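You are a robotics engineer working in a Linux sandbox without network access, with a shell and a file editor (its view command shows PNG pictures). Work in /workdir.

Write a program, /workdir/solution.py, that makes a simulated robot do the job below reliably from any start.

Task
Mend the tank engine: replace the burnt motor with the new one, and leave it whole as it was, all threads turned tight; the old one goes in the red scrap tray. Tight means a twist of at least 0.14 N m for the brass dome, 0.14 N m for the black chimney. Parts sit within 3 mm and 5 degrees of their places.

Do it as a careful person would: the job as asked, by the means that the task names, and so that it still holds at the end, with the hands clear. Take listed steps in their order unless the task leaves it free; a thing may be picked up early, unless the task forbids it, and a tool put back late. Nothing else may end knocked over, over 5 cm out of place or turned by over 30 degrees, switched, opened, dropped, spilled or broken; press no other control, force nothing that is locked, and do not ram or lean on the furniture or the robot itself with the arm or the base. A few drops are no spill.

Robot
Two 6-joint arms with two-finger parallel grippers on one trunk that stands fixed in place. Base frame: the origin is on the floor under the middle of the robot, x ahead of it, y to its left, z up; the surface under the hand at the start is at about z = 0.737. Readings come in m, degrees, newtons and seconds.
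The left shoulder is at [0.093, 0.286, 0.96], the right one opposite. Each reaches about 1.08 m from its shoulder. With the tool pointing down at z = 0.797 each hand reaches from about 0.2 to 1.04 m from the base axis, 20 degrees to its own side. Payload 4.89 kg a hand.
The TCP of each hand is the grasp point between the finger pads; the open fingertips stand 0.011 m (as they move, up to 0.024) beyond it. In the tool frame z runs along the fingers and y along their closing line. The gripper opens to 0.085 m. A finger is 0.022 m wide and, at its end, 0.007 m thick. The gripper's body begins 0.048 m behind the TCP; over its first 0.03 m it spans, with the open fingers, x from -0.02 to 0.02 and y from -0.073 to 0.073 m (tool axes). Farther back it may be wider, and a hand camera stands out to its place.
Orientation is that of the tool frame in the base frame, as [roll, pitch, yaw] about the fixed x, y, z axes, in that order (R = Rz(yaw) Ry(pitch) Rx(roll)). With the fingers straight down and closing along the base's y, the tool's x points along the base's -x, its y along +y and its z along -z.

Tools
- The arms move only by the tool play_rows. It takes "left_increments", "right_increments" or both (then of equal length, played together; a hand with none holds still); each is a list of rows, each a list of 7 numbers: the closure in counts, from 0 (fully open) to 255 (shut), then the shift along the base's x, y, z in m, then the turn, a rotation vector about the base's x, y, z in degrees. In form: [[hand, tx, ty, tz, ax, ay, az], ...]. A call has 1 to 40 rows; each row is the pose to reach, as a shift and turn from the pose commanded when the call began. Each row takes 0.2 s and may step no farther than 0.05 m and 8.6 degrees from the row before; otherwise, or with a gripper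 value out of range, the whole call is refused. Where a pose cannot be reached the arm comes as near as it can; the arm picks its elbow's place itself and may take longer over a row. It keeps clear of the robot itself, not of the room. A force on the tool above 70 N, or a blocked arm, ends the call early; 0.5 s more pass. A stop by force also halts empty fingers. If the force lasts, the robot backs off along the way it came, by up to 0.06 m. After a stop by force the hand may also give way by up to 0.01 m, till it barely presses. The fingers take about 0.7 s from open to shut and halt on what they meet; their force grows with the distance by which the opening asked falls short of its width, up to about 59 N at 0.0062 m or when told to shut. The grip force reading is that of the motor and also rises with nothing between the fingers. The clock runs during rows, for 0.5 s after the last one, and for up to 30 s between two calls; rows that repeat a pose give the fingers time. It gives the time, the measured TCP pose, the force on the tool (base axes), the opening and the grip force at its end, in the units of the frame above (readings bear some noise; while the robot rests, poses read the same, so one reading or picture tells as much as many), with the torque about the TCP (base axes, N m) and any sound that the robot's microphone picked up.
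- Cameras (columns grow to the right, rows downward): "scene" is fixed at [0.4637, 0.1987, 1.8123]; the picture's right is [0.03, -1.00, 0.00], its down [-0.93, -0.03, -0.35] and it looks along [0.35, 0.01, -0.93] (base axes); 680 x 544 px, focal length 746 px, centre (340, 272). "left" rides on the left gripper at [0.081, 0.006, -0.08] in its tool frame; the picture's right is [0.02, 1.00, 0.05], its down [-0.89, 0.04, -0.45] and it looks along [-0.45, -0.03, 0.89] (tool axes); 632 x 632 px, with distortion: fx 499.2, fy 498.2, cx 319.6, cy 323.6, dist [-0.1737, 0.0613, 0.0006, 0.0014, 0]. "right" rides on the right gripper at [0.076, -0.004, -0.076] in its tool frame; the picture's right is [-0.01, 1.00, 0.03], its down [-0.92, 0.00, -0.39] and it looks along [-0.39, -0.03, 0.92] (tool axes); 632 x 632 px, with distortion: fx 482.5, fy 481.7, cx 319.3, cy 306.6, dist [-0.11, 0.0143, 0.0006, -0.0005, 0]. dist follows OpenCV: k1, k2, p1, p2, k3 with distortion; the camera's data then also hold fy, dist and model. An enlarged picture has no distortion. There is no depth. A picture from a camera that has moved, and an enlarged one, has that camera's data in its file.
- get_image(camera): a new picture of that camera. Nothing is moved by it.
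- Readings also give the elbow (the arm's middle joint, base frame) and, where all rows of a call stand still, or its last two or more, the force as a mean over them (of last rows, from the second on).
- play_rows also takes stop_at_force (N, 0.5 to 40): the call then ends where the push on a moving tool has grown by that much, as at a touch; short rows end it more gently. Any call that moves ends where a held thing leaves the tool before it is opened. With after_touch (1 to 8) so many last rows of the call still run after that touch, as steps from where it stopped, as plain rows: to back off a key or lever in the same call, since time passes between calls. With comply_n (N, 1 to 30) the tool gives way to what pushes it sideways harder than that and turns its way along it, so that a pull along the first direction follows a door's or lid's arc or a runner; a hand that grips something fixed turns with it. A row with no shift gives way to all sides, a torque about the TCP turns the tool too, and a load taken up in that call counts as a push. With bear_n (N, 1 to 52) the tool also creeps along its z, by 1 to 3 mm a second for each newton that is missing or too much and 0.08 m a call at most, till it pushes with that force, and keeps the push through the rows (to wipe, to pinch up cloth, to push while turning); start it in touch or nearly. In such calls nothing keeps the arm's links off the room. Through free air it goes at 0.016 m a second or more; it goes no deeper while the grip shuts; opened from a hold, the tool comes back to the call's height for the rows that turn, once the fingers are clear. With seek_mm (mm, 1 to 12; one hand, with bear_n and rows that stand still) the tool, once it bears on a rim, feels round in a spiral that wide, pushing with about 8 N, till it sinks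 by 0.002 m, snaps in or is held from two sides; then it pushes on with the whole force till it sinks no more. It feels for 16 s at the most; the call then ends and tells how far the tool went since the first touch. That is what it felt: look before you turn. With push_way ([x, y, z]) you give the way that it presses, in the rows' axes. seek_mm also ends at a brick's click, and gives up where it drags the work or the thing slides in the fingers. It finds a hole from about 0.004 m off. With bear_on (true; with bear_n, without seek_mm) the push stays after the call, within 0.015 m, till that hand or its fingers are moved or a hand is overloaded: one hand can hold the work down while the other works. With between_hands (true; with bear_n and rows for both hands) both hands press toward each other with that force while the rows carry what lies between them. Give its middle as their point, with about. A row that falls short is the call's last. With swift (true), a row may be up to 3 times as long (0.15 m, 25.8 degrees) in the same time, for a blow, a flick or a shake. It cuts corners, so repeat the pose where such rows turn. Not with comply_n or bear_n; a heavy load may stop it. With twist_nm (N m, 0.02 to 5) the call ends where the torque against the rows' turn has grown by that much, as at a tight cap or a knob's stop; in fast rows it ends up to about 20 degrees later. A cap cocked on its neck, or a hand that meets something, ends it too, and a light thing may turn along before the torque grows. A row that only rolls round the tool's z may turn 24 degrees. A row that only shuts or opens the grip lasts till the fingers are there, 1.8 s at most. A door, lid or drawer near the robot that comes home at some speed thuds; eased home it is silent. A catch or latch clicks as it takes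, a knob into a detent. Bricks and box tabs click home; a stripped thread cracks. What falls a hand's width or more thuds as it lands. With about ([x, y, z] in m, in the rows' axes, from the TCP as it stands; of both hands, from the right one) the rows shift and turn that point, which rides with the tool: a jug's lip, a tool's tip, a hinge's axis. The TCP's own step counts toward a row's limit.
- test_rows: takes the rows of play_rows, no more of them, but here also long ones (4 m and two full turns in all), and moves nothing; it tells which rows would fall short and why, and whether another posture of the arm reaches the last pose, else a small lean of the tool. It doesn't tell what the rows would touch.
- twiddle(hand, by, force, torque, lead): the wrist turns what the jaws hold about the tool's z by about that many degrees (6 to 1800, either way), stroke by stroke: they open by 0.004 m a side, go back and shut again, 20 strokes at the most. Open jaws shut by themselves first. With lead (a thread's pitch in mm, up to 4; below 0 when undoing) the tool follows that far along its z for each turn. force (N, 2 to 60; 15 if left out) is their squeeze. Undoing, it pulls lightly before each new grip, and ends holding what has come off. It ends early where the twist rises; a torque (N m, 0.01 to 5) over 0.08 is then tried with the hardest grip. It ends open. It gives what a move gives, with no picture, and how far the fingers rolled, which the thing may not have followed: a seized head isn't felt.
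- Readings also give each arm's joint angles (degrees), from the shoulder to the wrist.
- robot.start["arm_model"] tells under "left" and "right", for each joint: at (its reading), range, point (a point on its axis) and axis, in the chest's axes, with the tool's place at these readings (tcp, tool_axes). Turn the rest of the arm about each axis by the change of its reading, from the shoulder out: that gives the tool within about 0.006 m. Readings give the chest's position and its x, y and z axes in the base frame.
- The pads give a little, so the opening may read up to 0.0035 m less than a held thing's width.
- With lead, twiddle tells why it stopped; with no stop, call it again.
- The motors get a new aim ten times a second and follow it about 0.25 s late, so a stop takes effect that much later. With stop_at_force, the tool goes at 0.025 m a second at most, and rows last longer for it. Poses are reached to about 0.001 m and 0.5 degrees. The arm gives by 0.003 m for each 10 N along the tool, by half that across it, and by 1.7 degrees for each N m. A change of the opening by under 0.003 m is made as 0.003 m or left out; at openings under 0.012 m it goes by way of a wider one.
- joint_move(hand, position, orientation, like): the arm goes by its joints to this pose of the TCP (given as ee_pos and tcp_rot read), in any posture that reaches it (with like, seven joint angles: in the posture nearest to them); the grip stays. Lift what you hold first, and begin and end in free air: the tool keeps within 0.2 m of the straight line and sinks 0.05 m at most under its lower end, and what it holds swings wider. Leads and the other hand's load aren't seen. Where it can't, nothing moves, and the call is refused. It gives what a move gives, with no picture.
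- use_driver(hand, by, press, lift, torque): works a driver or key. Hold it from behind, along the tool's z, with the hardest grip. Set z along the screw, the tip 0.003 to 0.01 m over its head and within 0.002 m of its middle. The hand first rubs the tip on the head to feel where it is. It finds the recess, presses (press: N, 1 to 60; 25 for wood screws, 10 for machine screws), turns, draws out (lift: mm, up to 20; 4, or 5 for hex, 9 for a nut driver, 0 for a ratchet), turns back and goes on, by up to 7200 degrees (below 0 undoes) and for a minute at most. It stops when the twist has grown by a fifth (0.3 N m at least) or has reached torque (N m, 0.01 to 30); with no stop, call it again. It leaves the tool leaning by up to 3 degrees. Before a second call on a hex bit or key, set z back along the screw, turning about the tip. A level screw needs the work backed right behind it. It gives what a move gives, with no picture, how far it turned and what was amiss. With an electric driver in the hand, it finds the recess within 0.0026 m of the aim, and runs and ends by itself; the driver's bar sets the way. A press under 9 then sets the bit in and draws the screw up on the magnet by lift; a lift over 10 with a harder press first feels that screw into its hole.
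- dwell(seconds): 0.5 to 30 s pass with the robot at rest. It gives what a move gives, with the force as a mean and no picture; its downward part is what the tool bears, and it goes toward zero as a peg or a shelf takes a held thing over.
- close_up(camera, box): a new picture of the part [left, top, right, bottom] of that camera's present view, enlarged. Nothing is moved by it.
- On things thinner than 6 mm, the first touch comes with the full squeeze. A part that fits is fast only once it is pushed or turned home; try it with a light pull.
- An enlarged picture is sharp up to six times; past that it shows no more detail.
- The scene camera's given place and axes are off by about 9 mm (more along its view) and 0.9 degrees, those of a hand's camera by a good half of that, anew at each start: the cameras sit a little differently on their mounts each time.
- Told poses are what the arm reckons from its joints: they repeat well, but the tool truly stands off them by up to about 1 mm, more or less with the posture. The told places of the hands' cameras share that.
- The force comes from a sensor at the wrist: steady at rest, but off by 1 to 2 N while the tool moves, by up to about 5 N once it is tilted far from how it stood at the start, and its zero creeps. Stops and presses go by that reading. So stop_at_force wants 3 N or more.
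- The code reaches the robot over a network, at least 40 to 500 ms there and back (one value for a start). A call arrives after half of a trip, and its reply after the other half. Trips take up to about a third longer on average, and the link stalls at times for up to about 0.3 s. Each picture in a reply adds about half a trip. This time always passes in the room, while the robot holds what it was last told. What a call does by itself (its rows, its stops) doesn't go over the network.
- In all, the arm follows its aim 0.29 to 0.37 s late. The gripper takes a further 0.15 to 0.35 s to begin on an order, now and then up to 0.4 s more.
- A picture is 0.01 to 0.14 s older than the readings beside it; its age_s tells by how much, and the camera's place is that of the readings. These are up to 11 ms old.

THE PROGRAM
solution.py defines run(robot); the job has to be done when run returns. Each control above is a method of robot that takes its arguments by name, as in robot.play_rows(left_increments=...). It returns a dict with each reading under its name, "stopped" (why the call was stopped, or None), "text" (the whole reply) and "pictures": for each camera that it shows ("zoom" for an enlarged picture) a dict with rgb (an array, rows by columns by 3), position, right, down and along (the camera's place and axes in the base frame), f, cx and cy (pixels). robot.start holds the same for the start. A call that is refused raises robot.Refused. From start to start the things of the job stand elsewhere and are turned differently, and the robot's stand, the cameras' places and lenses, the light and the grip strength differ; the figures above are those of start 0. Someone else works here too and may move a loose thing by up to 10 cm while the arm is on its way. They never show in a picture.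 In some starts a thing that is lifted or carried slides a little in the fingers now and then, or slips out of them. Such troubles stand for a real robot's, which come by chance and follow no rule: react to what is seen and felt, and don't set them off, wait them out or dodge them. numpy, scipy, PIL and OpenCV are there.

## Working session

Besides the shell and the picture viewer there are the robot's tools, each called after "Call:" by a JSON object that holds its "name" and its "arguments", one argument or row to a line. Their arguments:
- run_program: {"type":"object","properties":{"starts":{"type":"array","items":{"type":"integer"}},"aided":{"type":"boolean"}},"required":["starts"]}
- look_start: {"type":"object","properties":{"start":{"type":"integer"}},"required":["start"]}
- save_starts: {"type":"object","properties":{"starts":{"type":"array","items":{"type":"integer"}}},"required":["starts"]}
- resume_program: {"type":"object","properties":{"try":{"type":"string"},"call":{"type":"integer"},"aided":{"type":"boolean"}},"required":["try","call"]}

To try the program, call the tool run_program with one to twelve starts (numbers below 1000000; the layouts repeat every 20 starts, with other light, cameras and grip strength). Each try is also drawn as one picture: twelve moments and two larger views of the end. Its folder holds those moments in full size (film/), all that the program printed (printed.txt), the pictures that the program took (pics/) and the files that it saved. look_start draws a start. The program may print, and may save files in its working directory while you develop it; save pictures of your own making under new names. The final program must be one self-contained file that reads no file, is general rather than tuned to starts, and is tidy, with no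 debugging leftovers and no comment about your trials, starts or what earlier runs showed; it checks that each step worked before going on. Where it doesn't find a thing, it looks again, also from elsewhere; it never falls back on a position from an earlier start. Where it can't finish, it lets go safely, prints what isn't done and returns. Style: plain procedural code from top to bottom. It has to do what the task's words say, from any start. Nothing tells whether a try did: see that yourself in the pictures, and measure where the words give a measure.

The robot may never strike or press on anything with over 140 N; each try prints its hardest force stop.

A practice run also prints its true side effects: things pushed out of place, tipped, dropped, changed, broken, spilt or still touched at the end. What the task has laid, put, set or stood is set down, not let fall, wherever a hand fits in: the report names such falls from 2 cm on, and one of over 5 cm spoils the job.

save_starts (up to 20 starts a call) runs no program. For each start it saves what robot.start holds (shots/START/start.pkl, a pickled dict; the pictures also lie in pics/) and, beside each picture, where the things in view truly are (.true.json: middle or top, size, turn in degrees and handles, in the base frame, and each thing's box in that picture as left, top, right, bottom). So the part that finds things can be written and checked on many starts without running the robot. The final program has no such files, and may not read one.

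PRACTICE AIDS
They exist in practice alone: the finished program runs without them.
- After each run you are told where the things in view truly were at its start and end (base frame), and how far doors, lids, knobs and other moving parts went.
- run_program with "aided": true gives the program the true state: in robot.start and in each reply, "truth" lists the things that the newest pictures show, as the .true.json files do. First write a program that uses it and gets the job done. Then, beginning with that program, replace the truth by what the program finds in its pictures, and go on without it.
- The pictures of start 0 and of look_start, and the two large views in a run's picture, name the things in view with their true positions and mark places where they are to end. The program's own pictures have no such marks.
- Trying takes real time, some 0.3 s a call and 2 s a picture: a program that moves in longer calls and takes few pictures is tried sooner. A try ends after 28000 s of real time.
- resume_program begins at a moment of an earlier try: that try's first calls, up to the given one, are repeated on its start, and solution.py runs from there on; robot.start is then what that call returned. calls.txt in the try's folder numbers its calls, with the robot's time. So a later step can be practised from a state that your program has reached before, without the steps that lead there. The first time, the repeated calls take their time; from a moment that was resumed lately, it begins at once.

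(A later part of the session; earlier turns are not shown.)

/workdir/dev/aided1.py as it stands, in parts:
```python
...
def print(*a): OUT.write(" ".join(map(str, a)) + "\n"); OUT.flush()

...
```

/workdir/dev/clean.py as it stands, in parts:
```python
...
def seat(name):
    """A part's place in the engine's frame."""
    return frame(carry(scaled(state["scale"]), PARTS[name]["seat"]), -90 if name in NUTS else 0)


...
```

Call:
{"name": "run_program", "arguments": {
  "starts": [40,42]
}}

```text
start 40: the program ran to its end; ended at 549 s after 297 calls; force stops 0; side effects: none; picture: runs/012_start40/film.png
truly, at the start (base frame, m): new motor middle [0.78, -0.102, 0.761], turned 21.0 degrees; saddle tank boiler middle [0.815, 0.175, 0.828], turned -75.0 degrees; brass dome middle [0.806, 0.208, 0.867], turned 55.0 degrees; black chimney middle [0.828, 0.126, 0.872], turned -75.0 degrees; engine scrap top [0.808, 0.504, 0.755], turned -125.0 degrees; tank engine chassis middle [0.808, 0.201, 0.816], turned -75.0 degrees; red scrap tray middle [0.808, 0.504, 0.763], turned -125.0 degrees
truly, at the end (base frame, m): saddle tank boiler middle [0.815, 0.174, 0.828], turned -75.0 degrees; brass dome middle [0.806, 0.208, 0.866], turned -107.0 degrees; black chimney middle [0.827, 0.125, 0.872], turned 87.0 degrees; burnt motor middle [0.807, 0.506, 0.765], turned -75.0 degrees; engine scrap top [0.808, 0.504, 0.755], turned -125.0 degrees
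The engine is mended, both nuts are tight and the burnt motor is in the scrap tray.

start 42: the program ran to its end; ended at 642 s after 304 calls; force stops 0; side effects: none; picture: runs/012_start42/film.png
truly, at the start (base frame, m): new motor middle [0.709, -0.339, 0.759], turned -97.0 degrees; saddle tank boiler middle [0.832, -0.158, 0.824], turned -101.0 degrees; brass dome middle [0.839, -0.126, 0.861], turned -101.0 degrees; black chimney middle [0.823, -0.206, 0.867], turned 48.0 degrees; engine scrap top [0.951, 0.123, 0.753], turned -57.0 degrees
truly, at the end (base frame, m): saddle tank boiler middle [0.833, -0.158, 0.824], turned -101.0 degrees; brass dome middle [0.839, -0.126, 0.861], turned -103.0 degrees; black chimney middle [0.823, -0.207, 0.867], turned 93.0 degrees; burnt motor middle [0.95, 0.125, 0.763], turned -146.0 degrees; engine scrap top [0.951, 0.123, 0.753], turned -57.0 degrees
The engine is mended, both nuts are tight and the burnt motor is in the scrap tray.
```

```bash
cd /workdir && cut -c1-170 runs/012_start42/out.txt | sed 's/ | yaw//g; s/ tilt / t/g; s/  */ /g' | grep -v "TEXT.*stop_at_force': 4" | head -230
```

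```text
 4.0 calibrated left (-1.6 -5.5 7.8 -0.1 t0.5)
 9.0 calibrated right (1.5 4.9 0.1 -0.0 t0.2)
 9.0 FIND ('engine',)
 24.0 v5 engine match 0.95 (831.3 -165.6 799.5 -101.0 t0.2) d (-0.6 2.0 -1.0 -3.5 t0.2) 
 24.0 v5 engine match 0.95 (831.2 -165.6 799.7 -101.0 t0.2) d (2.2 7.2 -0.8 4.0 t0.2) 
 24.0 v5 engine match 0.12 (977.7 -285.6 802.1 -101.5 t0.1) d (5.8 1.5 1.6 3.5 t0.1) 
 24.0 v5 engine match 0.44 (1010.1 -131.1 798.4 78.5 t0.4) d (0.4 -1.7 -2.1 3.5 t0.4) 
 24.0 v5 engine match 0.22 (1023.8 -53.6 804.0 78.7 t0.2) d (2.6 2.7 3.5 3.7 t0.2) 
 24.0 v5 engine match 0.29 (970.2 -293.0 799.6 -23.7 t0.1) d (-1.2 -5.5 -0.9 -1.2 t0.1) 
 24.0 v5 engine match 0.95 (831.7 -165.6 798.5 -101.0 t0.2) d (-0.1 0.4 -1.0 -0.0 t0.0) 
 24.0 FOUND engine (831.7 -165.6 798.5 -101.0 t0.2)
 39.4 surveyed (831.6 -165.8 798.2 -101.1 t0.0) 0.9831510145660349
 39.4 FIND ('tray',)
 50.6 v10 tray match 0.92 (950.7 121.9 744.1 123.3 t0.1) d (-12.4 1.1 0.9 3.3 t0.1) 
 50.6 v10 tray match 0.92 (950.8 121.9 743.7 123.3 t0.1) d (3.0 1.9 0.5 3.3 t0.1) 
 50.6 v10 tray match 0.12 (984.8 22.5 744.4 81.4 t0.0) d (-10.3 -12.9 1.2 -1.1 t0.0) 
 50.6 v10 tray match 0.13 (982.8 22.3 744.8 75.7 t0.0) d (-5.1 -11.2 1.6 0.7 t0.0) 
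 50.6 v10 tray match 0.07 (1044.1 134.4 743.7 118.1 t0.0) d (-1.0 -4.3 0.5 -1.9 t0.0) 
 50.6 v10 tray match 0.20 (1031.6 111.5 743.1 29.8 t0.0) d (-0.9 -2.1 -0.1 -0.2 t0.0) 
 50.6 v10 tray match 0.92 (950.4 121.9 744.7 123.4 t0.1) d (0.1 0.2 0.6 0.1 t0.1) 
 50.6 FOUND tray (950.4 121.9 744.7 123.4 t0.1)
 50.6 FIND ('new motor',)
 61.5 v12 new motor match 0.84 (705.0 -344.3 751.9 -96.0 t2.1) d (1.2 -2.9 8.7 1.5 t2.1) 
 61.5 v12 new motor match 0.83 (705.2 -343.8 751.1 -94.5 t2.4) d (0.3 -4.3 7.9 -4.5 t2.4) 
 61.5 v12 new motor match 0.52 (708.4 -375.8 744.1 85.7 t1.0) d (2.5 2.3 0.9 -11.8 t1.0) 
 61.5 v12 new motor match 0.36 (702.0 -378.8 743.2 66.8 t0.0) d (0.6 0.2 -0.0 -0.7 t0.0) 
 61.5 v13 new motor match 0.95 (709.0 -344.9 750.6 -97.1 t0.2) d (0.1 4.1 -1.1 -1.1 t1.9) 
 61.5 FOUND new motor (709.0 -344.9 750.6 -97.1 t0.2)
 61.5 BRING ('dome', 'bench')
 61.5 grip right (0.0 0.0 29.0 0.0 t0.0) 0.02
 66.4 v14 engine match 0.95 (831.7 -165.9 798.0 -100.9 t0.3) d (0.1 0.1 -0.2 0.2 t0.3) 
 66.4 v15 dome match 0.96 (839.3 -125.6 850.4 169.0 t0.2) d (0.1 0.0 0.3 -0.1 t0.1) 
 80.5 roll 320 False room 320 [ 1.3 0.6 -0.1] [-0.04 0.08 -0.01] 0.0227
 92.4 roll 320 False room 320 [ 0.5 0.8 -0.2] [-0.06 -0.01 -0.01] 0.0227
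 104.4 roll 320 False room 320 [0.5 0.5 0. ] [ 0.05 0.03 -0.03] 0.0227
 107.3 comes_off False
 119.4 roll 320 False room 320 [-0.1 -0.4 -0.9] [ 0.04 0.01 -0.01] 0.0227
 123.0 comes_off True
 124.6 take True
 135.6 lower bench (-41.3 -90.4 -49.2 -90.0 t0.0) True short 0.8
 139.1 v16 dome match 0.98 (751.0 -108.3 749.8 168.5 t0.1) d (-0.0 -0.2 0.0 -0.0 t0.1) 
 139.1 is_at dome bench True (-40.9 -90.2 -48.4 -90.4 t0.1)
 139.1 BRING ('chimney', 'bench')
 139.1 grip right (0.0 0.0 39.9 0.0 t0.0) 0.02
 142.5 v17 engine match 0.93 (831.9 -165.7 798.1 -101.1 t0.1) d (-0.2 -0.1 0.0 -0.2 t0.2) 
 142.5 v18 chimney match 0.97 (823.8 -206.4 850.6 168.7 t0.1) d (-0.1 0.1 0.8 -0.1 t0.1) 
 159.4 roll 320 False room 320 [-1.9 2.1 -0.2] [-0.03 -0.04 -0.02] 0.0215
 171.2 roll 320 False room 320 [ 1.8 -2.1 -0.1] [ 0.01 0.07 -0.03] 0.0215
 180.3 roll 320 False room 320 [ 0.5 0.5 -0.4] [-0.06 0.06 0.01] 0.0213
 183.9 comes_off True
 185.5 take True
 196.3 lower bench (44.2 -90.4 -49.2 -90.0 t0.0) True short -0.3
 200.0 v19 chimney match 1.00 (734.6 -192.2 749.8 168.9 t0.1) d (0.1 0.5 1.1 0.2 t0.2) 
 200.0 is_at chimney bench True (44.6 -90.2 -48.4 -90.0 t0.1)
 200.0 BRING ('boiler', 'bench')
 200.0 grip right (0.0 0.0 37.8 0.0 t0.0) 0.02
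 204.9 v20 engine match 0.92 (831.4 -166.1 798.4 -101.1 t0.1) d (0.4 -0.1 0.2 0.1 t0.2) 
 204.9 v20 boiler match 0.85 (831.3 -166.3 798.6 -101.1 t0.1) d (0.3 -0.1 0.4 -0.1 t0.1) 
 217.5 take True
 225.2 lower bench (-9.8 -211.4 -61.9 0.0 t0.0) True short 0.5
 228.9 v21 boiler match 0.80 (626.7 -114.7 735.7 -101.1 t0.1) d (-0.4 0.4 -1.0 0.0 t0.2) 
 228.9 is_at boiler bench True (-10.7 -211.0 -62.5 -0.0 t0.1)
 228.9 BRING ('bar', 'bench')
 228.9 grip right (0.0 0.0 26.7 0.0 t0.0) 0.02
 232.7 v22 engine match 0.92 (831.5 -166.2 798.3 -101.1 t0.2) d (0.1 0.0 0.0 0.0 t0.1) 
 232.7 v22 bar match 0.99 (831.4 -166.2 818.6 -101.1 t0.3) d (0.2 -0.0 -0.2 -0.1 t0.1) 
 243.4 take True
 252.1 lower bench (-9.8 -309.7 -61.9 0.0 t0.0) True short -0.4
 255.5 v23 bar match 0.97 (529.2 -96.8 736.5 -101.2 t0.0) d (-0.3 0.3 0.7 -0.1 t0.1) 
 255.5 is_at bar bench True (-9.5 -310.0 -61.7 -0.1 t0.0)
 255.5 BRING ('burnt motor', 'tray')
 255.5 grip right (0.0 0.0 31.9 0.0 t0.0) 0.02
 260.1 v24 engine match 0.93 (831.4 -166.0 798.2 -101.1 t0.2) d (-0.1 -0.1 -0.1 -0.0 t0.0) 
 260.1 v25 burnt motor match 0.94 (831.1 -167.8 798.2 -101.1 t0.3) d (-0.1 -0.1 0.1 -0.1 t0.1) 
 270.9 take True
 279.3 lower bench (-211.4 -90.4 -49.2 0.0 t0.0) True short 0.8
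 282.7 v26 burnt motor match 0.99 (784.6 58.6 749.4 -101.1 t0.1) d (0.1 0.6 -0.5 0.0 t0.1) 
 282.7 is_at burnt motor tray False (38.4 173.3 4.8 135.6 t0.2)
 282.7 grip left (4.4 0.0 31.3 0.0 t15.0) 0.02
 293.4 v27 burnt motor match 0.99 (784.1 57.8 749.0 -101.0 t0.1) d (0.9 -0.3 -0.4 0.1 t0.1) 
 303.3 take True
 306.6 v28 tray match 0.97 (950.1 123.4 746.6 123.6 t0.2) d (1.4 -0.6 1.9 0.2 t0.2) 
 312.1 lower tray (-0.0 5.0 4.0 90.5 t0.0) True short 2.3
 315.5 v29 burnt motor match 0.98 (946.3 121.0 752.6 -145.9 t0.4) d (-0.4 -0.4 -0.2 -0.1 t0.0) 
 315.5 is_at burnt motor tray True (0.1 4.5 6.0 90.5 t0.2)
 315.5 BRING ('new motor', 'engine')
 315.5 grip right (0.0 0.0 31.9 0.0 t0.0) 0.02
 324.7 v30 new motor match 0.98 (709.2 -345.1 749.6 -96.9 t0.2) d (0.2 0.2 -1.0 0.2 t0.1) 
 332.5 take True
 335.7 v31 engine match 0.99 (831.4 -166.2 798.2 -101.0 t0.1) d (0.2 0.0 0.0 0.1 t0.1) 
 338.2 v32 engine match 0.96 (831.4 -166.0 798.2 -101.0 t0.1) d (-0.2 -0.1 -0.0 0.0 t0.1) 
 338.2 v33 new motor match 0.94 (830.9 -168.5 819.3 -100.7 t0.3) d (-0.2 -0.2 -0.3 0.4 t0.1) HELD
 344.9 lower engine (2.0 0.0 0.0 0.0 t0.0) True short 0.4
 348.5 v34 engine match 0.96 (831.5 -166.1 798.3 -101.1 t0.1) d (0.1 0.1 0.1 -0.0 t0.1) 
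 348.5 v35 new motor match 0.95 (831.4 -167.5 797.6 -101.4 t0.5) d (-0.5 -0.3 -1.1 -0.1 t0.2) 
 348.5 is_at new motor engine True (-0.5 0.2 -0.7 -0.3 t0.4)
 348.5 BRING ('bar', 'engine')
 348.5 grip right (0.0 0.0 26.7 0.0 t0.0) 0.02
 353.5 v36 bar match 0.98 (529.2 -97.1 736.6 -101.2 t0.1) d (0.3 0.0 0.1 0.0 t0.1) 
 362.8 take True
 366.4 v37 engine match 0.97 (831.4 -166.3 798.9 -101.1 t0.1) d (0.2 -0.0 0.6 0.0 t0.0) 
 368.4 v38 engine match 0.97 (831.4 -165.9 798.3 -101.0 t0.1) d (-0.3 -0.1 -0.6 0.0 t0.1) 
 368.4 v39 bar match 0.97 (831.8 -166.4 869.4 -100.9 t0.4) d (-0.3 0.1 -4.6 -0.2 t0.2) HELD
 376.3 lower engine (0.0 0.0 20.5 0.0 t0.0) True short 0.5
 379.7 v40 engine match 0.91 (831.5 -165.8 798.3 -101.0 t0.1) d (-0.1 0.0 0.0 0.1 t0.2) 
 379.7 v40 bar match 0.93 (831.6 -165.4 817.8 -100.8 t1.0) d (-0.8 -0.1 -1.6 -0.0 t1.2) 
 379.7 is_at bar engine True (-0.4 0.1 -1.1 0.2 t1.0)
 379.7 BRING ('boiler', 'engine')
 379.7 grip right (0.0 0.0 37.8 0.0 t0.0) 0.02
 383.4 v41 boiler match 0.78 (626.6 -114.9 735.7 -101.1 t0.1) d (0.3 -0.0 -0.0 0.0 t0.0) 
 393.0 take True
 396.2 v42 engine match 0.85 (831.1 -166.4 798.8 -100.7 t0.0) d (0.6 -0.2 0.5 0.3 t0.0) 
 398.3 v43 engine match 1.00 (831.1 -165.8 799.1 -100.6 t0.0) d (-0.5 -0.1 0.2 0.1 t0.0) 
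 398.3 v44 boiler match 0.92 (832.3 -166.6 887.6 -100.7 t0.3) d (0.1 0.4 1.0 -0.1 t0.2) HELD
 407.6 lower engine (0.0 0.0 0.0 0.0 t0.0) True short -0.3
 411.1 v45 engine match 0.90 (831.6 -166.0 798.4 -101.0 t0.1) d (0.1 0.6 -0.8 -0.4 t0.1) 
 411.1 v45 boiler match 0.85 (831.7 -165.9 798.6 -100.6 t0.1) d (-0.0 -0.5 0.5 0.3 t0.1) 
 411.1 is_at boiler engine True (-0.2 0.0 0.3 0.4 t0.1)
 411.1 BRING ('dome', 'engine')
 411.1 grip right (0.0 0.0 29.0 0.0 t0.0) 0.02
 416.0 v46 dome match 0.99 (751.0 -108.2 749.8 168.3 t0.2) d (0.1 -0.1 0.0 -0.2 t0.0) 
 426.0 take True
 428.6 v47 engine match 0.90 (831.8 -165.7 797.9 -100.8 t0.3) d (-0.5 0.1 -0.4 0.3 t0.4) 
 430.7 v48 engine match 0.94 (831.9 -165.7 797.9 -100.8 t0.2) d (-0.2 -0.0 -0.2 -0.1 t0.2) 
 430.7 v49 dome match 0.96 (839.9 -125.5 872.8 169.3 t0.6) d (-0.1 -0.0 0.4 0.0 t0.1) HELD
 437.3 lower engine (-41.3 0.0 51.9 -90.0 t0.0) True short 3.0
 450.8 roll -340 False room 0 [-0.5 3.2 2.3] [-0.09 0.01 0.01] 0.0225
 465.1 roll -340 False room 0 [ 0. 0. -0.2] [ 0. -0.02 0. ] 0.0227
 484.6 roll -340 False room -0 [ 0.6 -0.4 0.1] [0.07 0.05 0.02] 0.0227
 497.2 TEXT right {'twist_nm': 0.08} [0. 0.5 0. ] stopped in row 12 (right hand): the torque grew by the amount asked; the commanded pose is now the measured one
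 497.2 roll -340 True room 262 [0. 0.5 0. ] [ 0.03 0.02 -0.17] 0.0227
 516.2 screwed True [0.0, -0.17, -0.01, -0.01, 0.0, 0.0, -0.02, 0.14, 0.15, 0.17, 0.21, 0.22, 0.21, 0.27]
 519.9 v50 engine match 0.88 (831.3 -166.1 798.2 -101.2 t0.2) d (0.2 -0.6 0.2 -0.4 t0.2) 
 519.9 v51 dome match 0.98 (839.1 -125.9 850.4 -89.3 t0.1) d (1.1 0.4 1.2 -0.1 t0.1) 
 519.9 is_at dome engine True (0.0 0.2 0.0 101.9 t0.2)
 519.9 BRING ('chimney', 'engine')
 519.9 grip right (0.0 0.0 39.9 0.0 t0.0) 0.02
 525.6 v52 chimney match 1.00 (734.6 -192.1 749.8 169.1 t0.2) d (0.0 -0.1 0.0 0.1 t0.1) 
 534.2 take True
 536.6 v53 engine match 0.89 (831.9 -165.5 797.6 -101.1 t0.3) d (-1.0 0.5 -1.0 0.1 t0.3) 
 538.6 v54 engine match 0.89 (831.8 -165.6 797.4 -101.0 t0.4) d (-0.1 0.2 -0.1 0.4 t0.1) 
 538.6 v55 chimney match 0.99 (823.3 -206.4 871.8 168.5 t0.3) d (0.0 0.3 -0.3 -0.0 t0.3) HELD
 545.0 lower engine (41.3 0.0 51.9 -90.0 t0.0) True short 3.4
 558.6 roll -340 False room 0 [ 1.1 0.4 -0.5] [0.03 0.04 0. ] 0.0213
 574.3 roll -340 False room 0 [ 0.1 -0.2 0. ] [-0.08 -0.11 0.02] 0.0215
 594.2 roll -340 False room -0 [-1.5 -3.4 1.5] [-0.09 0.02 0.02] 0.0215
 605.9 TEXT right {'twist_nm': 0.08} [-1.2 3.2 -0.4] stopped in row 12 (right hand): the torque grew by the amount asked; the commanded pose is now the measured on
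 605.9 roll -340 True room 260 [-1.2 3.2 -0.4] [-0.05 0. -0.03] 0.0215
 633.2 screwed True [0.0, 0.03, 0.05, 0.07, 0.1, 0.11, 0.12, 0.13, 0.16, 0.17, 0.19, 0.23, 0.23, 0.28]
 636.6 v56 engine match 0.92 (831.9 -165.8 798.2 -101.3 t0.1) d (0.2 0.3 0.8 -0.2 t0.5) 
 636.6 v57 chimney match 0.95 (823.8 -206.6 850.6 -109.8 t0.3) d (0.7 0.1 0.3 -0.1 t0.2) 
 636.6 is_at chimney engine True (-0.0 0.1 0.3 81.5 t0.3)
 641.6 END cpu 16 views 58 calls 246
```

View /workdir/runs/012_start42/film.png

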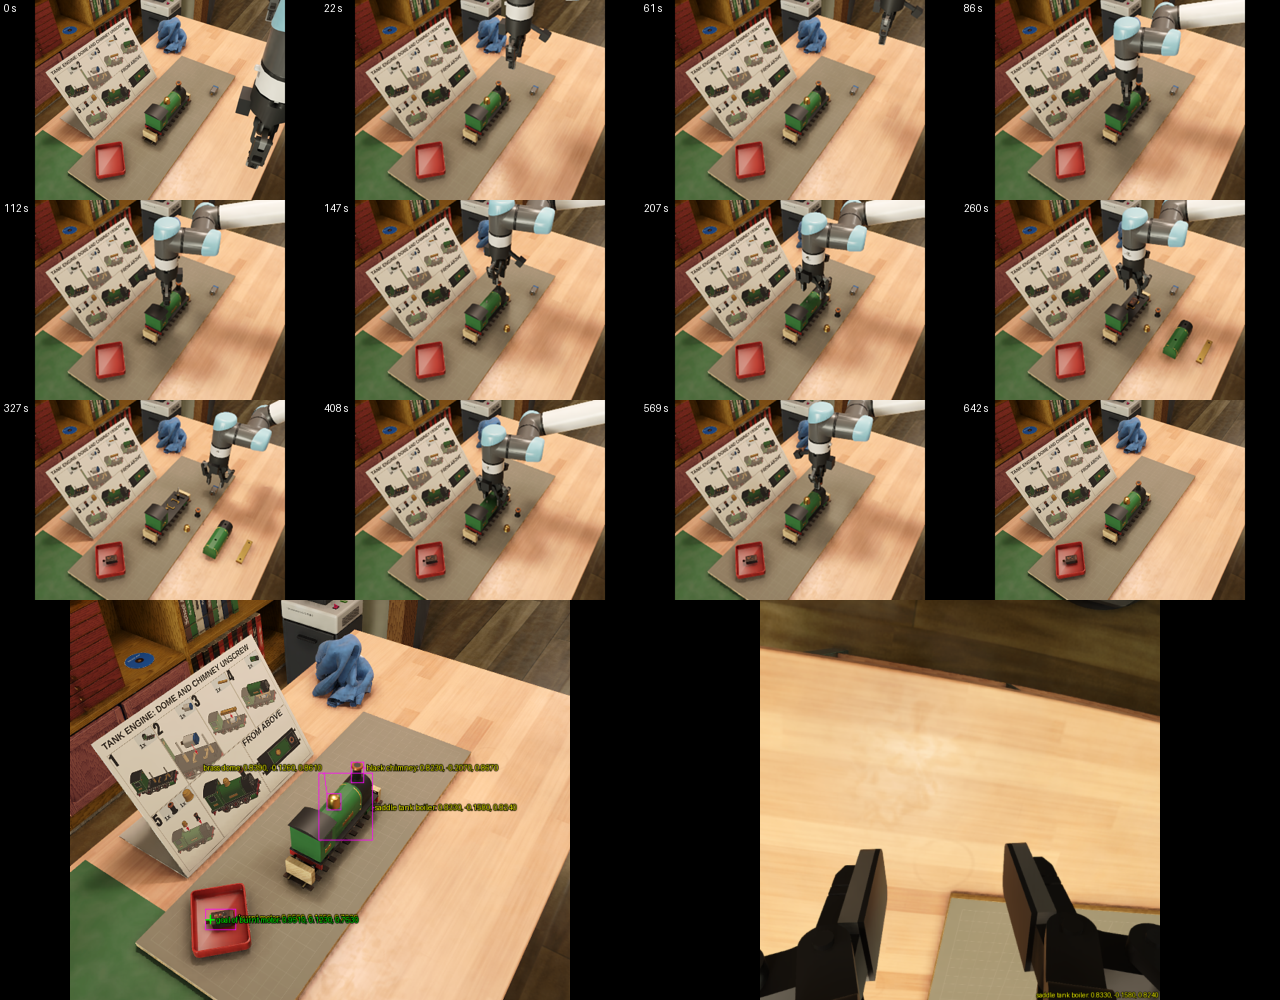

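```bash
cd /workdir && cp dev/clean.py dev/clean_v1.py && cat > dev/summ.py <<'E'
import sys,glob,re
for R in sorted(glob.glob('runs/%s*'%sys.argv[1]),key=lambda r:int(r.split('start')[-1].split('_')[0])):
    L=[re.sub(' +',' ',l.replace(' | yaw','').replace(' tilt ',' t')).strip() for l in open(R+'/out.txt')]
    out=[];finding=False;nf=0;tw=[];seat=[];cur='';sl=[]
    for l in L:
        w=l.split()
        if 'BRING' in l: cur=l.split("'")[1][:5]+'>'+l.split("'")[3][:3]
        elif 'FIND' in l:
            finding=True;nf+=1;t0=float(w[0])
            if nf>3: out.append('%s %s FIND %s'%(w[0],cur,l.split("'")[1]))
        elif 'FOUND' in l:
            finding=False
            if nf>3 or float(w[0])-t0>20: out.append(l+' %.0fs m%s'%(float(w[0])-t0,m))
        elif ' match ' in l:
            m=float(l.split('match ')[1].split()[0])
            if not finding:
                d=[float(x.strip('t')) for x in l.split(' d (')[1].split(')')[0].split()] if ' d (' in l else [9]*5
                if m<0.72 or (max(map(abs,d[:3]))>(4 if 'tray' in l else 2.5) and 'HELD' not in l) or d[4]>3: out.append(cur+' '+re.sub(r'\(.*?\) d','d',l))
                elif max(map(abs,d[:3]))>2.5 and 'HELD' in l: sl.append(cur)
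        elif 'take False' in l or ('lower' in l and 'False' in l) or ('is_at' in l and 'False' in l and abs(float(l.split('(')[1].split()[1]))<60): out.append(cur+' '+l)
        elif 'is_at' in l and 'engine' in l: v=[float(x) for x in l.split('(')[1].split()[:3]]; seat.append('%.1f'%sum(x*x for x in v)**.5)
        elif 'screwed' in l:
            tw.append(l.split(', ')[-1][:-1])
            if 'False' in l: out.append(l)
        elif 'TEXT' in l and 'torque grew' not in l: out.append(cur+' '+l[:200])
        elif 'Error' in l: out.append(l)
    print(R[5:],L[-1].split()[0],'twist',' '.join(tw),'seat',' '.join(seat),'slid' if sl else '',' '.join(sl))
    for o in out[:int(sys.argv[2]) if len(sys.argv)>2 else 12]: print('     ',o)
E
python dev/summ.py 012
```

```text
012_start40 548.5 twist 0.22 0.27 seat 1.7 0.5 0.2 0.3 1.0 slid new m>eng
      new m>eng 297.1 is_at new motor engine False (1.8 0.8 2.1 0.0 t1.6)
      chimn>eng 537.9 v62 chimney match 0.20 d (0.0 0.5 -0.1 0.0 t0.5)
      537.9 chimn>eng FIND chimney
      544.4 FOUND chimney (826.7 125.1 855.8 51.5 t0.2) 6s m0.98
012_start42 641.6 twist 0.27 0.28 seat 0.9 1.2 0.4 0.2 0.3 slid bar>eng
```

Call:
{"name": "run_program", "arguments": {
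  "starts": [41,43,45,46,51,52,54,55,56,57,58,59]
}}

```text
start 41: the program ran to its end; ended at 543 s after 279 calls; force stops 0; side effects: none; picture: runs/013_start41/film.png
truly, at the start (base frame, m): new motor middle [0.604, -0.366, 0.756], turned -135.0 degrees; saddle tank boiler middle [0.698, -0.129, 0.821], turned -93.0 degrees; brass dome middle [0.7, -0.096, 0.858], turned -93.0 degrees; black chimney middle [0.695, -0.178, 0.864], turned -164.0 degrees; engine scrap top [0.788, 0.162, 0.75], turned 56.0 degrees; tank engine chassis middle [0.7, -0.104, 0.81], turned -93.0 degrees; red scrap tray middle [0.788, 0.162, 0.758], turned 56.0 degrees
truly, at the end (base frame, m): saddle tank boiler middle [0.698, -0.13, 0.821], turned -94.0 degrees; brass dome middle [0.7, -0.096, 0.858], turned -52.0 degrees; black chimney middle [0.695, -0.178, 0.864], turned -76.0 degrees; burnt motor middle [0.791, 0.163, 0.76], turned -93.0 degrees; engine scrap top [0.788, 0.162, 0.75], turned 56.0 degrees
The engine is mended, both nuts are tight and the burnt motor is in the scrap tray.

start 43: the program ran to its end; ended at 731 s after 367 calls; force stops 0; side effects: none; picture: runs/013_start43/film.png
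truly, at the start (base frame, m): new motor middle [0.712, -0.357, 0.77], turned 79.0 degrees; saddle tank boiler middle [0.767, -0.154, 0.832], turned -98.0 degrees; brass dome middle [0.771, -0.122, 0.868], turned -98.0 degrees; black chimney middle [0.76, -0.201, 0.874], turned 131.0 degrees; engine scrap top [0.88, 0.108, 0.764], turned 170.0 degrees; tank engine chassis middle [0.77, -0.13, 0.821], turned -98.0 degrees; engine project board middle [0.788, -0.132, 0.775], turned -98.0 degrees; red scrap tray middle [0.88, 0.108, 0.771], turned 170.0 degrees
truly, at the end (base frame, m): saddle tank boiler middle [0.766, -0.153, 0.832], turned -98.0 degrees; brass dome middle [0.771, -0.121, 0.868], turned 130.0 degrees; black chimney middle [0.759, -0.2, 0.874], turned 4.0 degrees; burnt motor middle [0.882, 0.109, 0.773], turned -98.0 degrees; engine scrap top [0.88, 0.108, 0.764], turned 170.0 degrees
The engine is mended, both nuts are tight and the burnt motor is in the scrap tray.

start 45: the program ran to its end; ended at 552 s after 298 calls; force stops 0; side effects: none; picture: runs/013_start45/film.png
truly, at the start (base frame, m): new motor middle [0.723, -0.447, 0.77], turned 51.0 degrees; saddle tank boiler middle [0.774, -0.253, 0.836], turned -105.0 degrees; brass dome middle [0.782, -0.22, 0.874], turned -34.0 degrees; black chimney middle [0.761, -0.302, 0.88], turned -105.0 degrees; engine scrap top [0.91, 0.009, 0.763], turned -69.0 degrees; tank engine chassis middle [0.78, -0.228, 0.824], turned -105.0 degrees
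truly, at the end (base frame, m): saddle tank boiler middle [0.773, -0.254, 0.836], turned -105.0 degrees; brass dome middle [0.782, -0.221, 0.874], turned 9.0 degrees; black chimney middle [0.76, -0.302, 0.88], turned -56.0 degrees; burnt motor middle [0.91, 0.011, 0.774], turned -105.0 degrees; engine scrap top [0.91, 0.009, 0.763], turned -69.0 degrees
The engine is mended, both nuts are tight and the burnt motor is in the scrap tray.

start 46: the program ran to its end; ended at 526 s after 305 calls; force stops 0; side effects: none; picture: runs/013_start46/film.png
truly, at the start (base frame, m): new motor middle [0.738, -0.229, 0.77], turned -12.0 degrees; saddle tank boiler middle [0.757, 0.027, 0.836], turned -77.0 degrees; brass dome middle [0.749, 0.059, 0.873], turned -77.0 degrees; black chimney middle [0.768, -0.022, 0.88], turned 173.0 degrees; engine scrap top [0.763, 0.33, 0.764], turned 127.0 degrees; tank engine chassis middle [0.751, 0.052, 0.824], turned -77.0 degrees
truly, at the end (base frame, m): saddle tank boiler middle [0.756, 0.027, 0.835], turned -78.0 degrees; brass dome middle [0.749, 0.059, 0.873], turned -140.0 degrees; black chimney middle [0.767, -0.023, 0.879], turned 115.0 degrees; burnt motor middle [0.764, 0.331, 0.774], turned -77.0 degrees; engine scrap top [0.763, 0.33, 0.764], turned 127.0 degrees
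The engine is mended, both nuts are tight and the burnt motor is in the scrap tray.

start 51: the program ran to its end; ended at 479 s after 273 calls; force stops 0; side effects: none; picture: runs/013_start51/film.png
truly, at the start (base frame, m): new motor middle [0.537, -0.388, 0.763], turned -147.0 degrees; saddle tank boiler middle [0.705, -0.18, 0.832], turned -98.0 degrees; brass dome middle [0.709, -0.148, 0.869], turned 32.0 degrees; black chimney middle [0.698, -0.229, 0.875], turned -98.0 degrees; engine scrap top [0.802, 0.076, 0.763], turned 6.0 degrees; tank engine chassis middle [0.708, -0.156, 0.821], turned -98.0 degrees; red scrap tray middle [0.802, 0.076, 0.771], turned 6.0 degrees
truly, at the end (base frame, m): saddle tank boiler middle [0.705, -0.182, 0.832], turned -98.0 degrees; brass dome middle [0.709, -0.149, 0.869], turned 147.0 degrees; black chimney middle [0.698, -0.23, 0.875], turned -17.0 degrees; burnt motor middle [0.804, 0.075, 0.773], turned -98.0 degrees; engine scrap top [0.802, 0.076, 0.763], turned 6.0 degrees
The engine is mended, both nuts are tight and the burnt motor is in the scrap tray.

start 52: the program ran to its end; ended at 649 s after 296 calls; force stops 0; side effects: none; picture: runs/013_start52/film.png
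truly, at the start (base frame, m): new motor middle [0.689, -0.339, 0.761], turned -133.0 degrees; saddle tank boiler middle [0.806, -0.112, 0.823], turned -91.0 degrees; brass dome middle [0.806, -0.08, 0.86], turned 118.0 degrees; black chimney middle [0.805, -0.159, 0.866], turned -131.0 degrees; engine scrap top [0.869, 0.157, 0.755], turned -169.0 degrees
truly, at the end (base frame, m): saddle tank boiler middle [0.806, -0.113, 0.823], turned -91.0 degrees; brass dome middle [0.806, -0.081, 0.859], turned -150.0 degrees; black chimney middle [0.805, -0.161, 0.865], turned -34.0 degrees; burnt motor middle [0.87, 0.16, 0.765], turned -91.0 degrees; engine scrap top [0.869, 0.157, 0.755], turned -169.0 degrees
The engine is mended, both nuts are tight and the burnt motor is in the scrap tray.

start 54: the program ran to its end; ended at 677 s after 355 calls; force stops 0; side effects: none; picture: runs/013_start54/film.png
truly, at the start (base frame, m): new motor middle [0.66, -0.299, 0.756], turned -82.0 degrees; saddle tank boiler middle [0.793, -0.129, 0.82], turned -101.0 degrees; brass dome middle [0.799, -0.097, 0.857], turned 162.0 degrees; black chimney middle [0.784, -0.176, 0.862], turned -101.0 degrees; engine scrap top [0.928, 0.156, 0.75], turned 121.0 degrees
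truly, at the end (base frame, m): saddle tank boiler middle [0.792, -0.13, 0.82], turned -101.0 degrees; brass dome middle [0.799, -0.098, 0.856], turned -58.0 degrees; black chimney middle [0.783, -0.178, 0.862], turned 4.0 degrees; burnt motor middle [0.936, 0.154, 0.76], turned -146.0 degrees; engine scrap top [0.928, 0.156, 0.75], turned 121.0 degrees
The engine is mended, both nuts are tight and the burnt motor is in the scrap tray.

start 55: the program ran to its end; ended at 679 s after 335 calls; force stops 0; side effects: none; picture: runs/013_start55/film.png
truly, at the start (base frame, m): new motor middle [0.764, -0.048, 0.767], turned 31.0 degrees; saddle tank boiler middle [0.728, 0.172, 0.826], turned -76.0 degrees; brass dome middle [0.719, 0.202, 0.863], turned -76.0 degrees; black chimney middle [0.739, 0.125, 0.868], turned -148.0 degrees; engine scrap top [0.743, 0.454, 0.761], turned 22.0 degrees; tank engine chassis middle [0.722, 0.196, 0.816], turned -76.0 degrees; red scrap tray middle [0.743, 0.454, 0.769], turned 22.0 degrees
truly, at the end (base frame, m): saddle tank boiler middle [0.725, 0.171, 0.826], turned -78.0 degrees; brass dome middle [0.719, 0.202, 0.862], turned 1.0 degrees; black chimney middle [0.735, 0.124, 0.867], turned -26.0 degrees; burnt motor middle [0.744, 0.457, 0.771], turned -76.0 degrees; engine scrap top [0.744, 0.454, 0.761], turned 22.0 degrees
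The engine is mended, both nuts are tight and the burnt motor is in the scrap tray.

start 56: the program ran to its end; ended at 650 s after 349 calls; force stops 0; side effects: none; picture: runs/013_start56/film.png
truly, at the start (base frame, m): new motor middle [0.674, -0.043, 0.748], turned 84.0 degrees; saddle tank boiler middle [0.795, 0.151, 0.826], turned -81.0 degrees; brass dome middle [0.79, 0.184, 0.864], turned -81.0 degrees; black chimney middle [0.803, 0.102, 0.87], turned -143.0 degrees; engine scrap top [0.822, 0.46, 0.756], turned -112.0 degrees; tank engine chassis middle [0.791, 0.176, 0.815], turned -81.0 degrees; red scrap tray middle [0.822, 0.46, 0.764], turned -112.0 degrees
truly, at the end (base frame, m): saddle tank boiler middle [0.795, 0.151, 0.826], turned -81.0 degrees; brass dome middle [0.79, 0.184, 0.864], turned 72.0 degrees; black chimney middle [0.802, 0.103, 0.869], turned 57.0 degrees; burnt motor middle [0.821, 0.463, 0.766], turned -81.0 degrees; engine scrap top [0.822, 0.46, 0.756], turned -112.0 degrees
The engine is mended, both nuts are tight and the burnt motor is in the scrap tray.

start 57: the program ran to its end; ended at 486 s after 286 calls; force stops 0; side effects: none; picture: runs/013_start57/film.png
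truly, at the start (base frame, m): new motor middle [0.714, -0.464, 0.77], turned -160.0 degrees; saddle tank boiler middle [0.767, -0.295, 0.836], turned -101.0 degrees; brass dome middle [0.774, -0.262, 0.875], turned -12.0 degrees; black chimney middle [0.758, -0.345, 0.881], turned -40.0 degrees; engine scrap top [0.907, -0.015, 0.763], turned -55.0 degrees; tank engine chassis middle [0.772, -0.269, 0.825], turned -101.0 degrees
truly, at the end (base frame, m): saddle tank boiler middle [0.767, -0.296, 0.836], turned -102.0 degrees; brass dome middle [0.774, -0.263, 0.875], turned 153.0 degrees; black chimney middle [0.757, -0.346, 0.881], turned 131.0 degrees; burnt motor middle [0.907, -0.015, 0.774], turned -101.0 degrees; engine scrap top [0.907, -0.015, 0.763], turned -55.0 degrees
The engine is mended, both nuts are tight and the burnt motor is in the scrap tray.

start 58: the program ran to its end; ended at 733 s after 425 calls; force stops 0; side effects: none; picture: runs/013_start58/film.png
truly, at the start (base frame, m): new motor middle [0.665, -0.241, 0.766], turned -7.0 degrees; saddle tank boiler middle [0.697, -0.021, 0.829], turned -81.0 degrees; brass dome middle [0.692, 0.011, 0.866], turned 114.0 degrees; black chimney middle [0.705, -0.068, 0.871], turned -164.0 degrees; engine scrap top [0.728, 0.261, 0.76], turned -90.0 degrees; tank engine chassis middle [0.694, 0.003, 0.818], turned -81.0 degrees; red scrap tray middle [0.728, 0.261, 0.768], turned -90.0 degrees; engine project board middle [0.712, 0.006, 0.772], turned -81.0 degrees
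truly, at the end (base frame, m): saddle tank boiler middle [0.696, -0.02, 0.831], turned -82.0 degrees; brass dome middle [0.692, 0.013, 0.866], turned 157.0 degrees; black chimney middle [0.703, -0.066, 0.873], turned -119.0 degrees; burnt motor middle [0.728, 0.26, 0.77], turned -82.0 degrees; engine scrap top [0.728, 0.262, 0.76], turned -90.0 degrees
The engine is mended, both nuts are tight and the burnt motor is in the scrap tray.

start 59: the program ran to its end; ended at 555 s after 296 calls; force stops 0; side effects: none; picture: runs/013_start59/film.png
truly, at the start (base frame, m): new motor middle [0.707, -0.184, 0.752], turned -3.0 degrees; saddle tank boiler middle [0.852, 0.024, 0.828], turned -88.0 degrees; brass dome middle [0.851, 0.056, 0.865], turned 145.0 degrees; black chimney middle [0.854, -0.023, 0.87], turned -88.0 degrees; engine scrap top [0.9, 0.318, 0.759], turned -94.0 degrees
truly, at the end (base frame, m): brass clamp bar middle [0.853, 0.015, 0.828], turned -88.0 degrees; saddle tank boiler middle [0.852, 0.023, 0.828], turned -88.0 degrees; brass dome middle [0.851, 0.055, 0.864], turned -55.0 degrees; black chimney middle [0.853, -0.025, 0.87], turned -11.0 degrees; burnt motor middle [0.9, 0.321, 0.769], turned -88.0 degrees; engine scrap top [0.9, 0.318, 0.759], turned -94.0 degrees
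The engine is mended, both nuts are tight and the burnt motor is in the scrap tray.
```

```bash
cd /workdir; python dev/summ.py 013
```

```text
013_start41 543.4 twist 0.28 0.28 seat 1.7 0.4 0.4 0.2 0.3  
      new m>eng 265.0 v28 new motor match 0.96 d (-0.5 -0.0 2.9 0.3 t0.1)
013_start43 730.7 twist 0.23 0.22 seat 161.0 0.7 0.7 0.8 0.2 0.8  
      burnt>tra 293.2 v26 burnt motor match 0.96 d (0.4 -0.4 -2.9 0.0 t0.1)
      new m>eng 332.6 v30 new motor match 0.96 d (-1.3 -0.4 2.6 -0.8 t1.9)
      new m>eng 344.0 TEXT right {} [ 0.5 -0.1 0.6] heard: thud / stopped in row 8 (right hand): the held thing left the tool; the commanded pose is now the measured one
      344.0 new m>eng FIND new motor
      349.1 FOUND new motor (692.5 -313.2 765.3 68.8 t79.0) 5s m0.78
      new m>eng 349.1 lower engine (1.9 0.0 0.0 0.0 t0.0) False {}
      new m>eng 349.1 is_at new motor engine False (158.3 -49.1 -41.3 167.2 t78.8)
      new m>eng 355.3 v35 new motor match 0.63 d (-0.5 4.9 1.7 -4.1 t10.2)
      new m>eng 417.8 is_at new motor engine False (1.8 -0.5 2.5 -0.2 t1.6)
013_start45 551.8 twist 0.23 0.24 seat 0.8 0.4 1.2 0.4 0.5  
      boile>eng 346.4 v41 boiler match 0.68 d (-0.1 0.1 -0.3 -0.0 t0.0)
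013_start46 525.6 twist 0.25 0.29 seat 1.5 0.8 0.4 0.2 1.0  
013_start51 478.6 twist 0.23 0.25 seat 0.2 0.4 0.5 0.5 0.6  
      new m>eng 244.9 v28 new motor match 0.98 d (-1.1 1.2 0.5 0.1 t5.0)
013_start52 648.8 twist 0.26 0.26 seat 2.2 1.2 0.5 0.4 0.2  
      burnt>tra 282.5 is_at burnt motor tray False (-162.1 -46.6 3.8 -101.6 t0.1)
      new m>eng 324.4 v30 new motor match 0.92 d (3.0 -0.5 17.1 -2.1 t10.4)
013_start54 677.3 twist 0.27 0.23 seat 0.6 0.4 1.3 0.2 0.3  
      63.4 FOUND tray (938.8 164.1 739.6 121.0 t0.0) 26s m0.74
      burnt>tra 323.2 v31 tray match 0.20 d (0.2 12.4 1.8 0.3 t0.1)
      323.2 burnt>tra FIND tray
      345.5 FOUND tray (935.5 153.0 738.3 120.8 t0.0) 22s m0.73
      boile>eng 427.1 v51 engine match 0.89 d (-0.1 -0.2 3.3 0.3 t1.3)
      boile>eng 469.0 v60 engine match 0.86 d (0.3 -0.0 -2.6 -0.2 t1.2)
013_start55 679.0 twist 0.22 0.23 seat 0.2 0.5 0.7 0.8 0.3  
      dome>ben 124.3 TEXT left {'stop_at_force': 7} [ 0.1 0.2 -0.3] stopped in row 3 (left hand): the held thing left the tool; the commanded pose is now the measured one
      124.3 dome>ben FIND dome
      131.1 FOUND dome (719.7 202.6 853.5 -165.4 t0.7) 7s m0.98
      dome>ben 131.1 take False
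      burnt>tra 310.1 v29 burnt motor match 0.86 d (1.8 0.3 2.6 0.3 t1.6)
      burnt>tra 331.0 v31 burnt motor match 0.99 d (-1.3 -0.1 -3.0 -0.2 t0.1)
      new m>eng 339.9 v32 new motor match 0.94 d (-4.7 2.4 15.9 -0.3 t10.2)
      new m>eng 351.8 TEXT left {} [-0.4 -0.4 0. ] heard: thud / stopped in row 11 (left hand): the held thing left the tool; the commanded pose is now the measured one
      351.8 new m>eng FIND new motor
      357.5 FOUND new motor (745.3 -69.5 753.9 78.0 t6.5) 6s m0.85
      new m>eng 357.5 lower engine (1.9 0.0 0.0 0.0 t0.0) False {}
      new m>eng 357.5 is_at new motor engine False (229.2 -43.8 -47.1 153.4 t6.2)
013_start56 650.2 twist 0.25 0.25 seat 1.7 0.4 0.6 0.3 0.7  
      new m>eng 326.6 is_at new motor engine False (2.1 -0.3 2.5 -0.6 t1.7)
      new m>eng 349.4 is_at new motor engine False (1.9 0.5 2.2 0.1 t1.7)
      chimn>eng 639.4 v73 chimney match 0.19 d (-0.0 0.3 -0.6 -0.0 t0.1)
      639.4 chimn>eng FIND chimney
      646.0 FOUND chimney (802.5 103.0 852.1 51.5 t0.1) 7s m0.99
013_start57 485.7 twist 0.27 0.23 seat 1.2 0.8 0.9 0.4 1.1  
013_start58 732.6 twist 0.28 0.25 seat 0.6 1.6 308.0 215.4 0.6 0.5 0.6  
      new m>eng 257.2 v29 new motor match 0.95 d (0.6 -0.1 2.4 0.2 t3.1)
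      bar>eng 303.6 is_at bar engine False (-2.1 0.3 -2.3 -0.2 t1.2)
      boile>eng 352.4 v50 boiler match 0.06 d (1.5 0.8 -0.7 -1.2 t0.1) HELD
      boile>eng 352.4 lower engine (0.0 0.0 0.0 0.0 t0.0) False short 83.1
      boile>eng 358.9 lower bench (-9.6 -205.9 -60.3 0.0 t0.0) False short 39.7
      boile>eng 366.2 lower bench (-9.6 -205.9 -60.3 90.0 t0.0) False short 39.8
      boile>eng 378.0 lower bench (-9.6 -205.9 -60.3 180.0 t0.0) False short 39.4
      boile>eng 389.6 v51 boiler match 0.91 d (-2.7 -0.2 -37.2 -0.3 t0.2)
      boile>eng 467.3 lower engine (0.0 0.0 0.0 0.0 t0.0) False short 79.2
013_start59 555.4 twist 0.28 0.3 seat 1.4 0.6 0.4 0.2 0.6 slid new m>eng
      boile>ben 197.5 v20 engine match 0.94 d (0.9 1.3 3.3 -0.3 t0.2)
      burnt>tra 245.3 v25 burnt motor match 0.88 d (2.0 0.1 2.6 0.0 t1.6)
      burnt>tra 263.2 v27 burnt motor match 0.98 d (-1.8 -0.1 -4.3 -0.4 t0.0)
      dome>eng 362.6 TEXT left {} [ 0. -0.1 0.1] stopped in row 3 (left hand): the held thing left the tool; the commanded pose is now the measured one
      362.6 dome>eng FIND dome
      367.1 FOUND dome (762.1 52.3 756.1 179.8 t0.1) 4s m0.97
      dome>eng 367.1 take False
      chimn>eng 473.1 v56 chimney match 0.95 d (-0.1 -1.8 0.7 0.2 t5.0) HELD
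```

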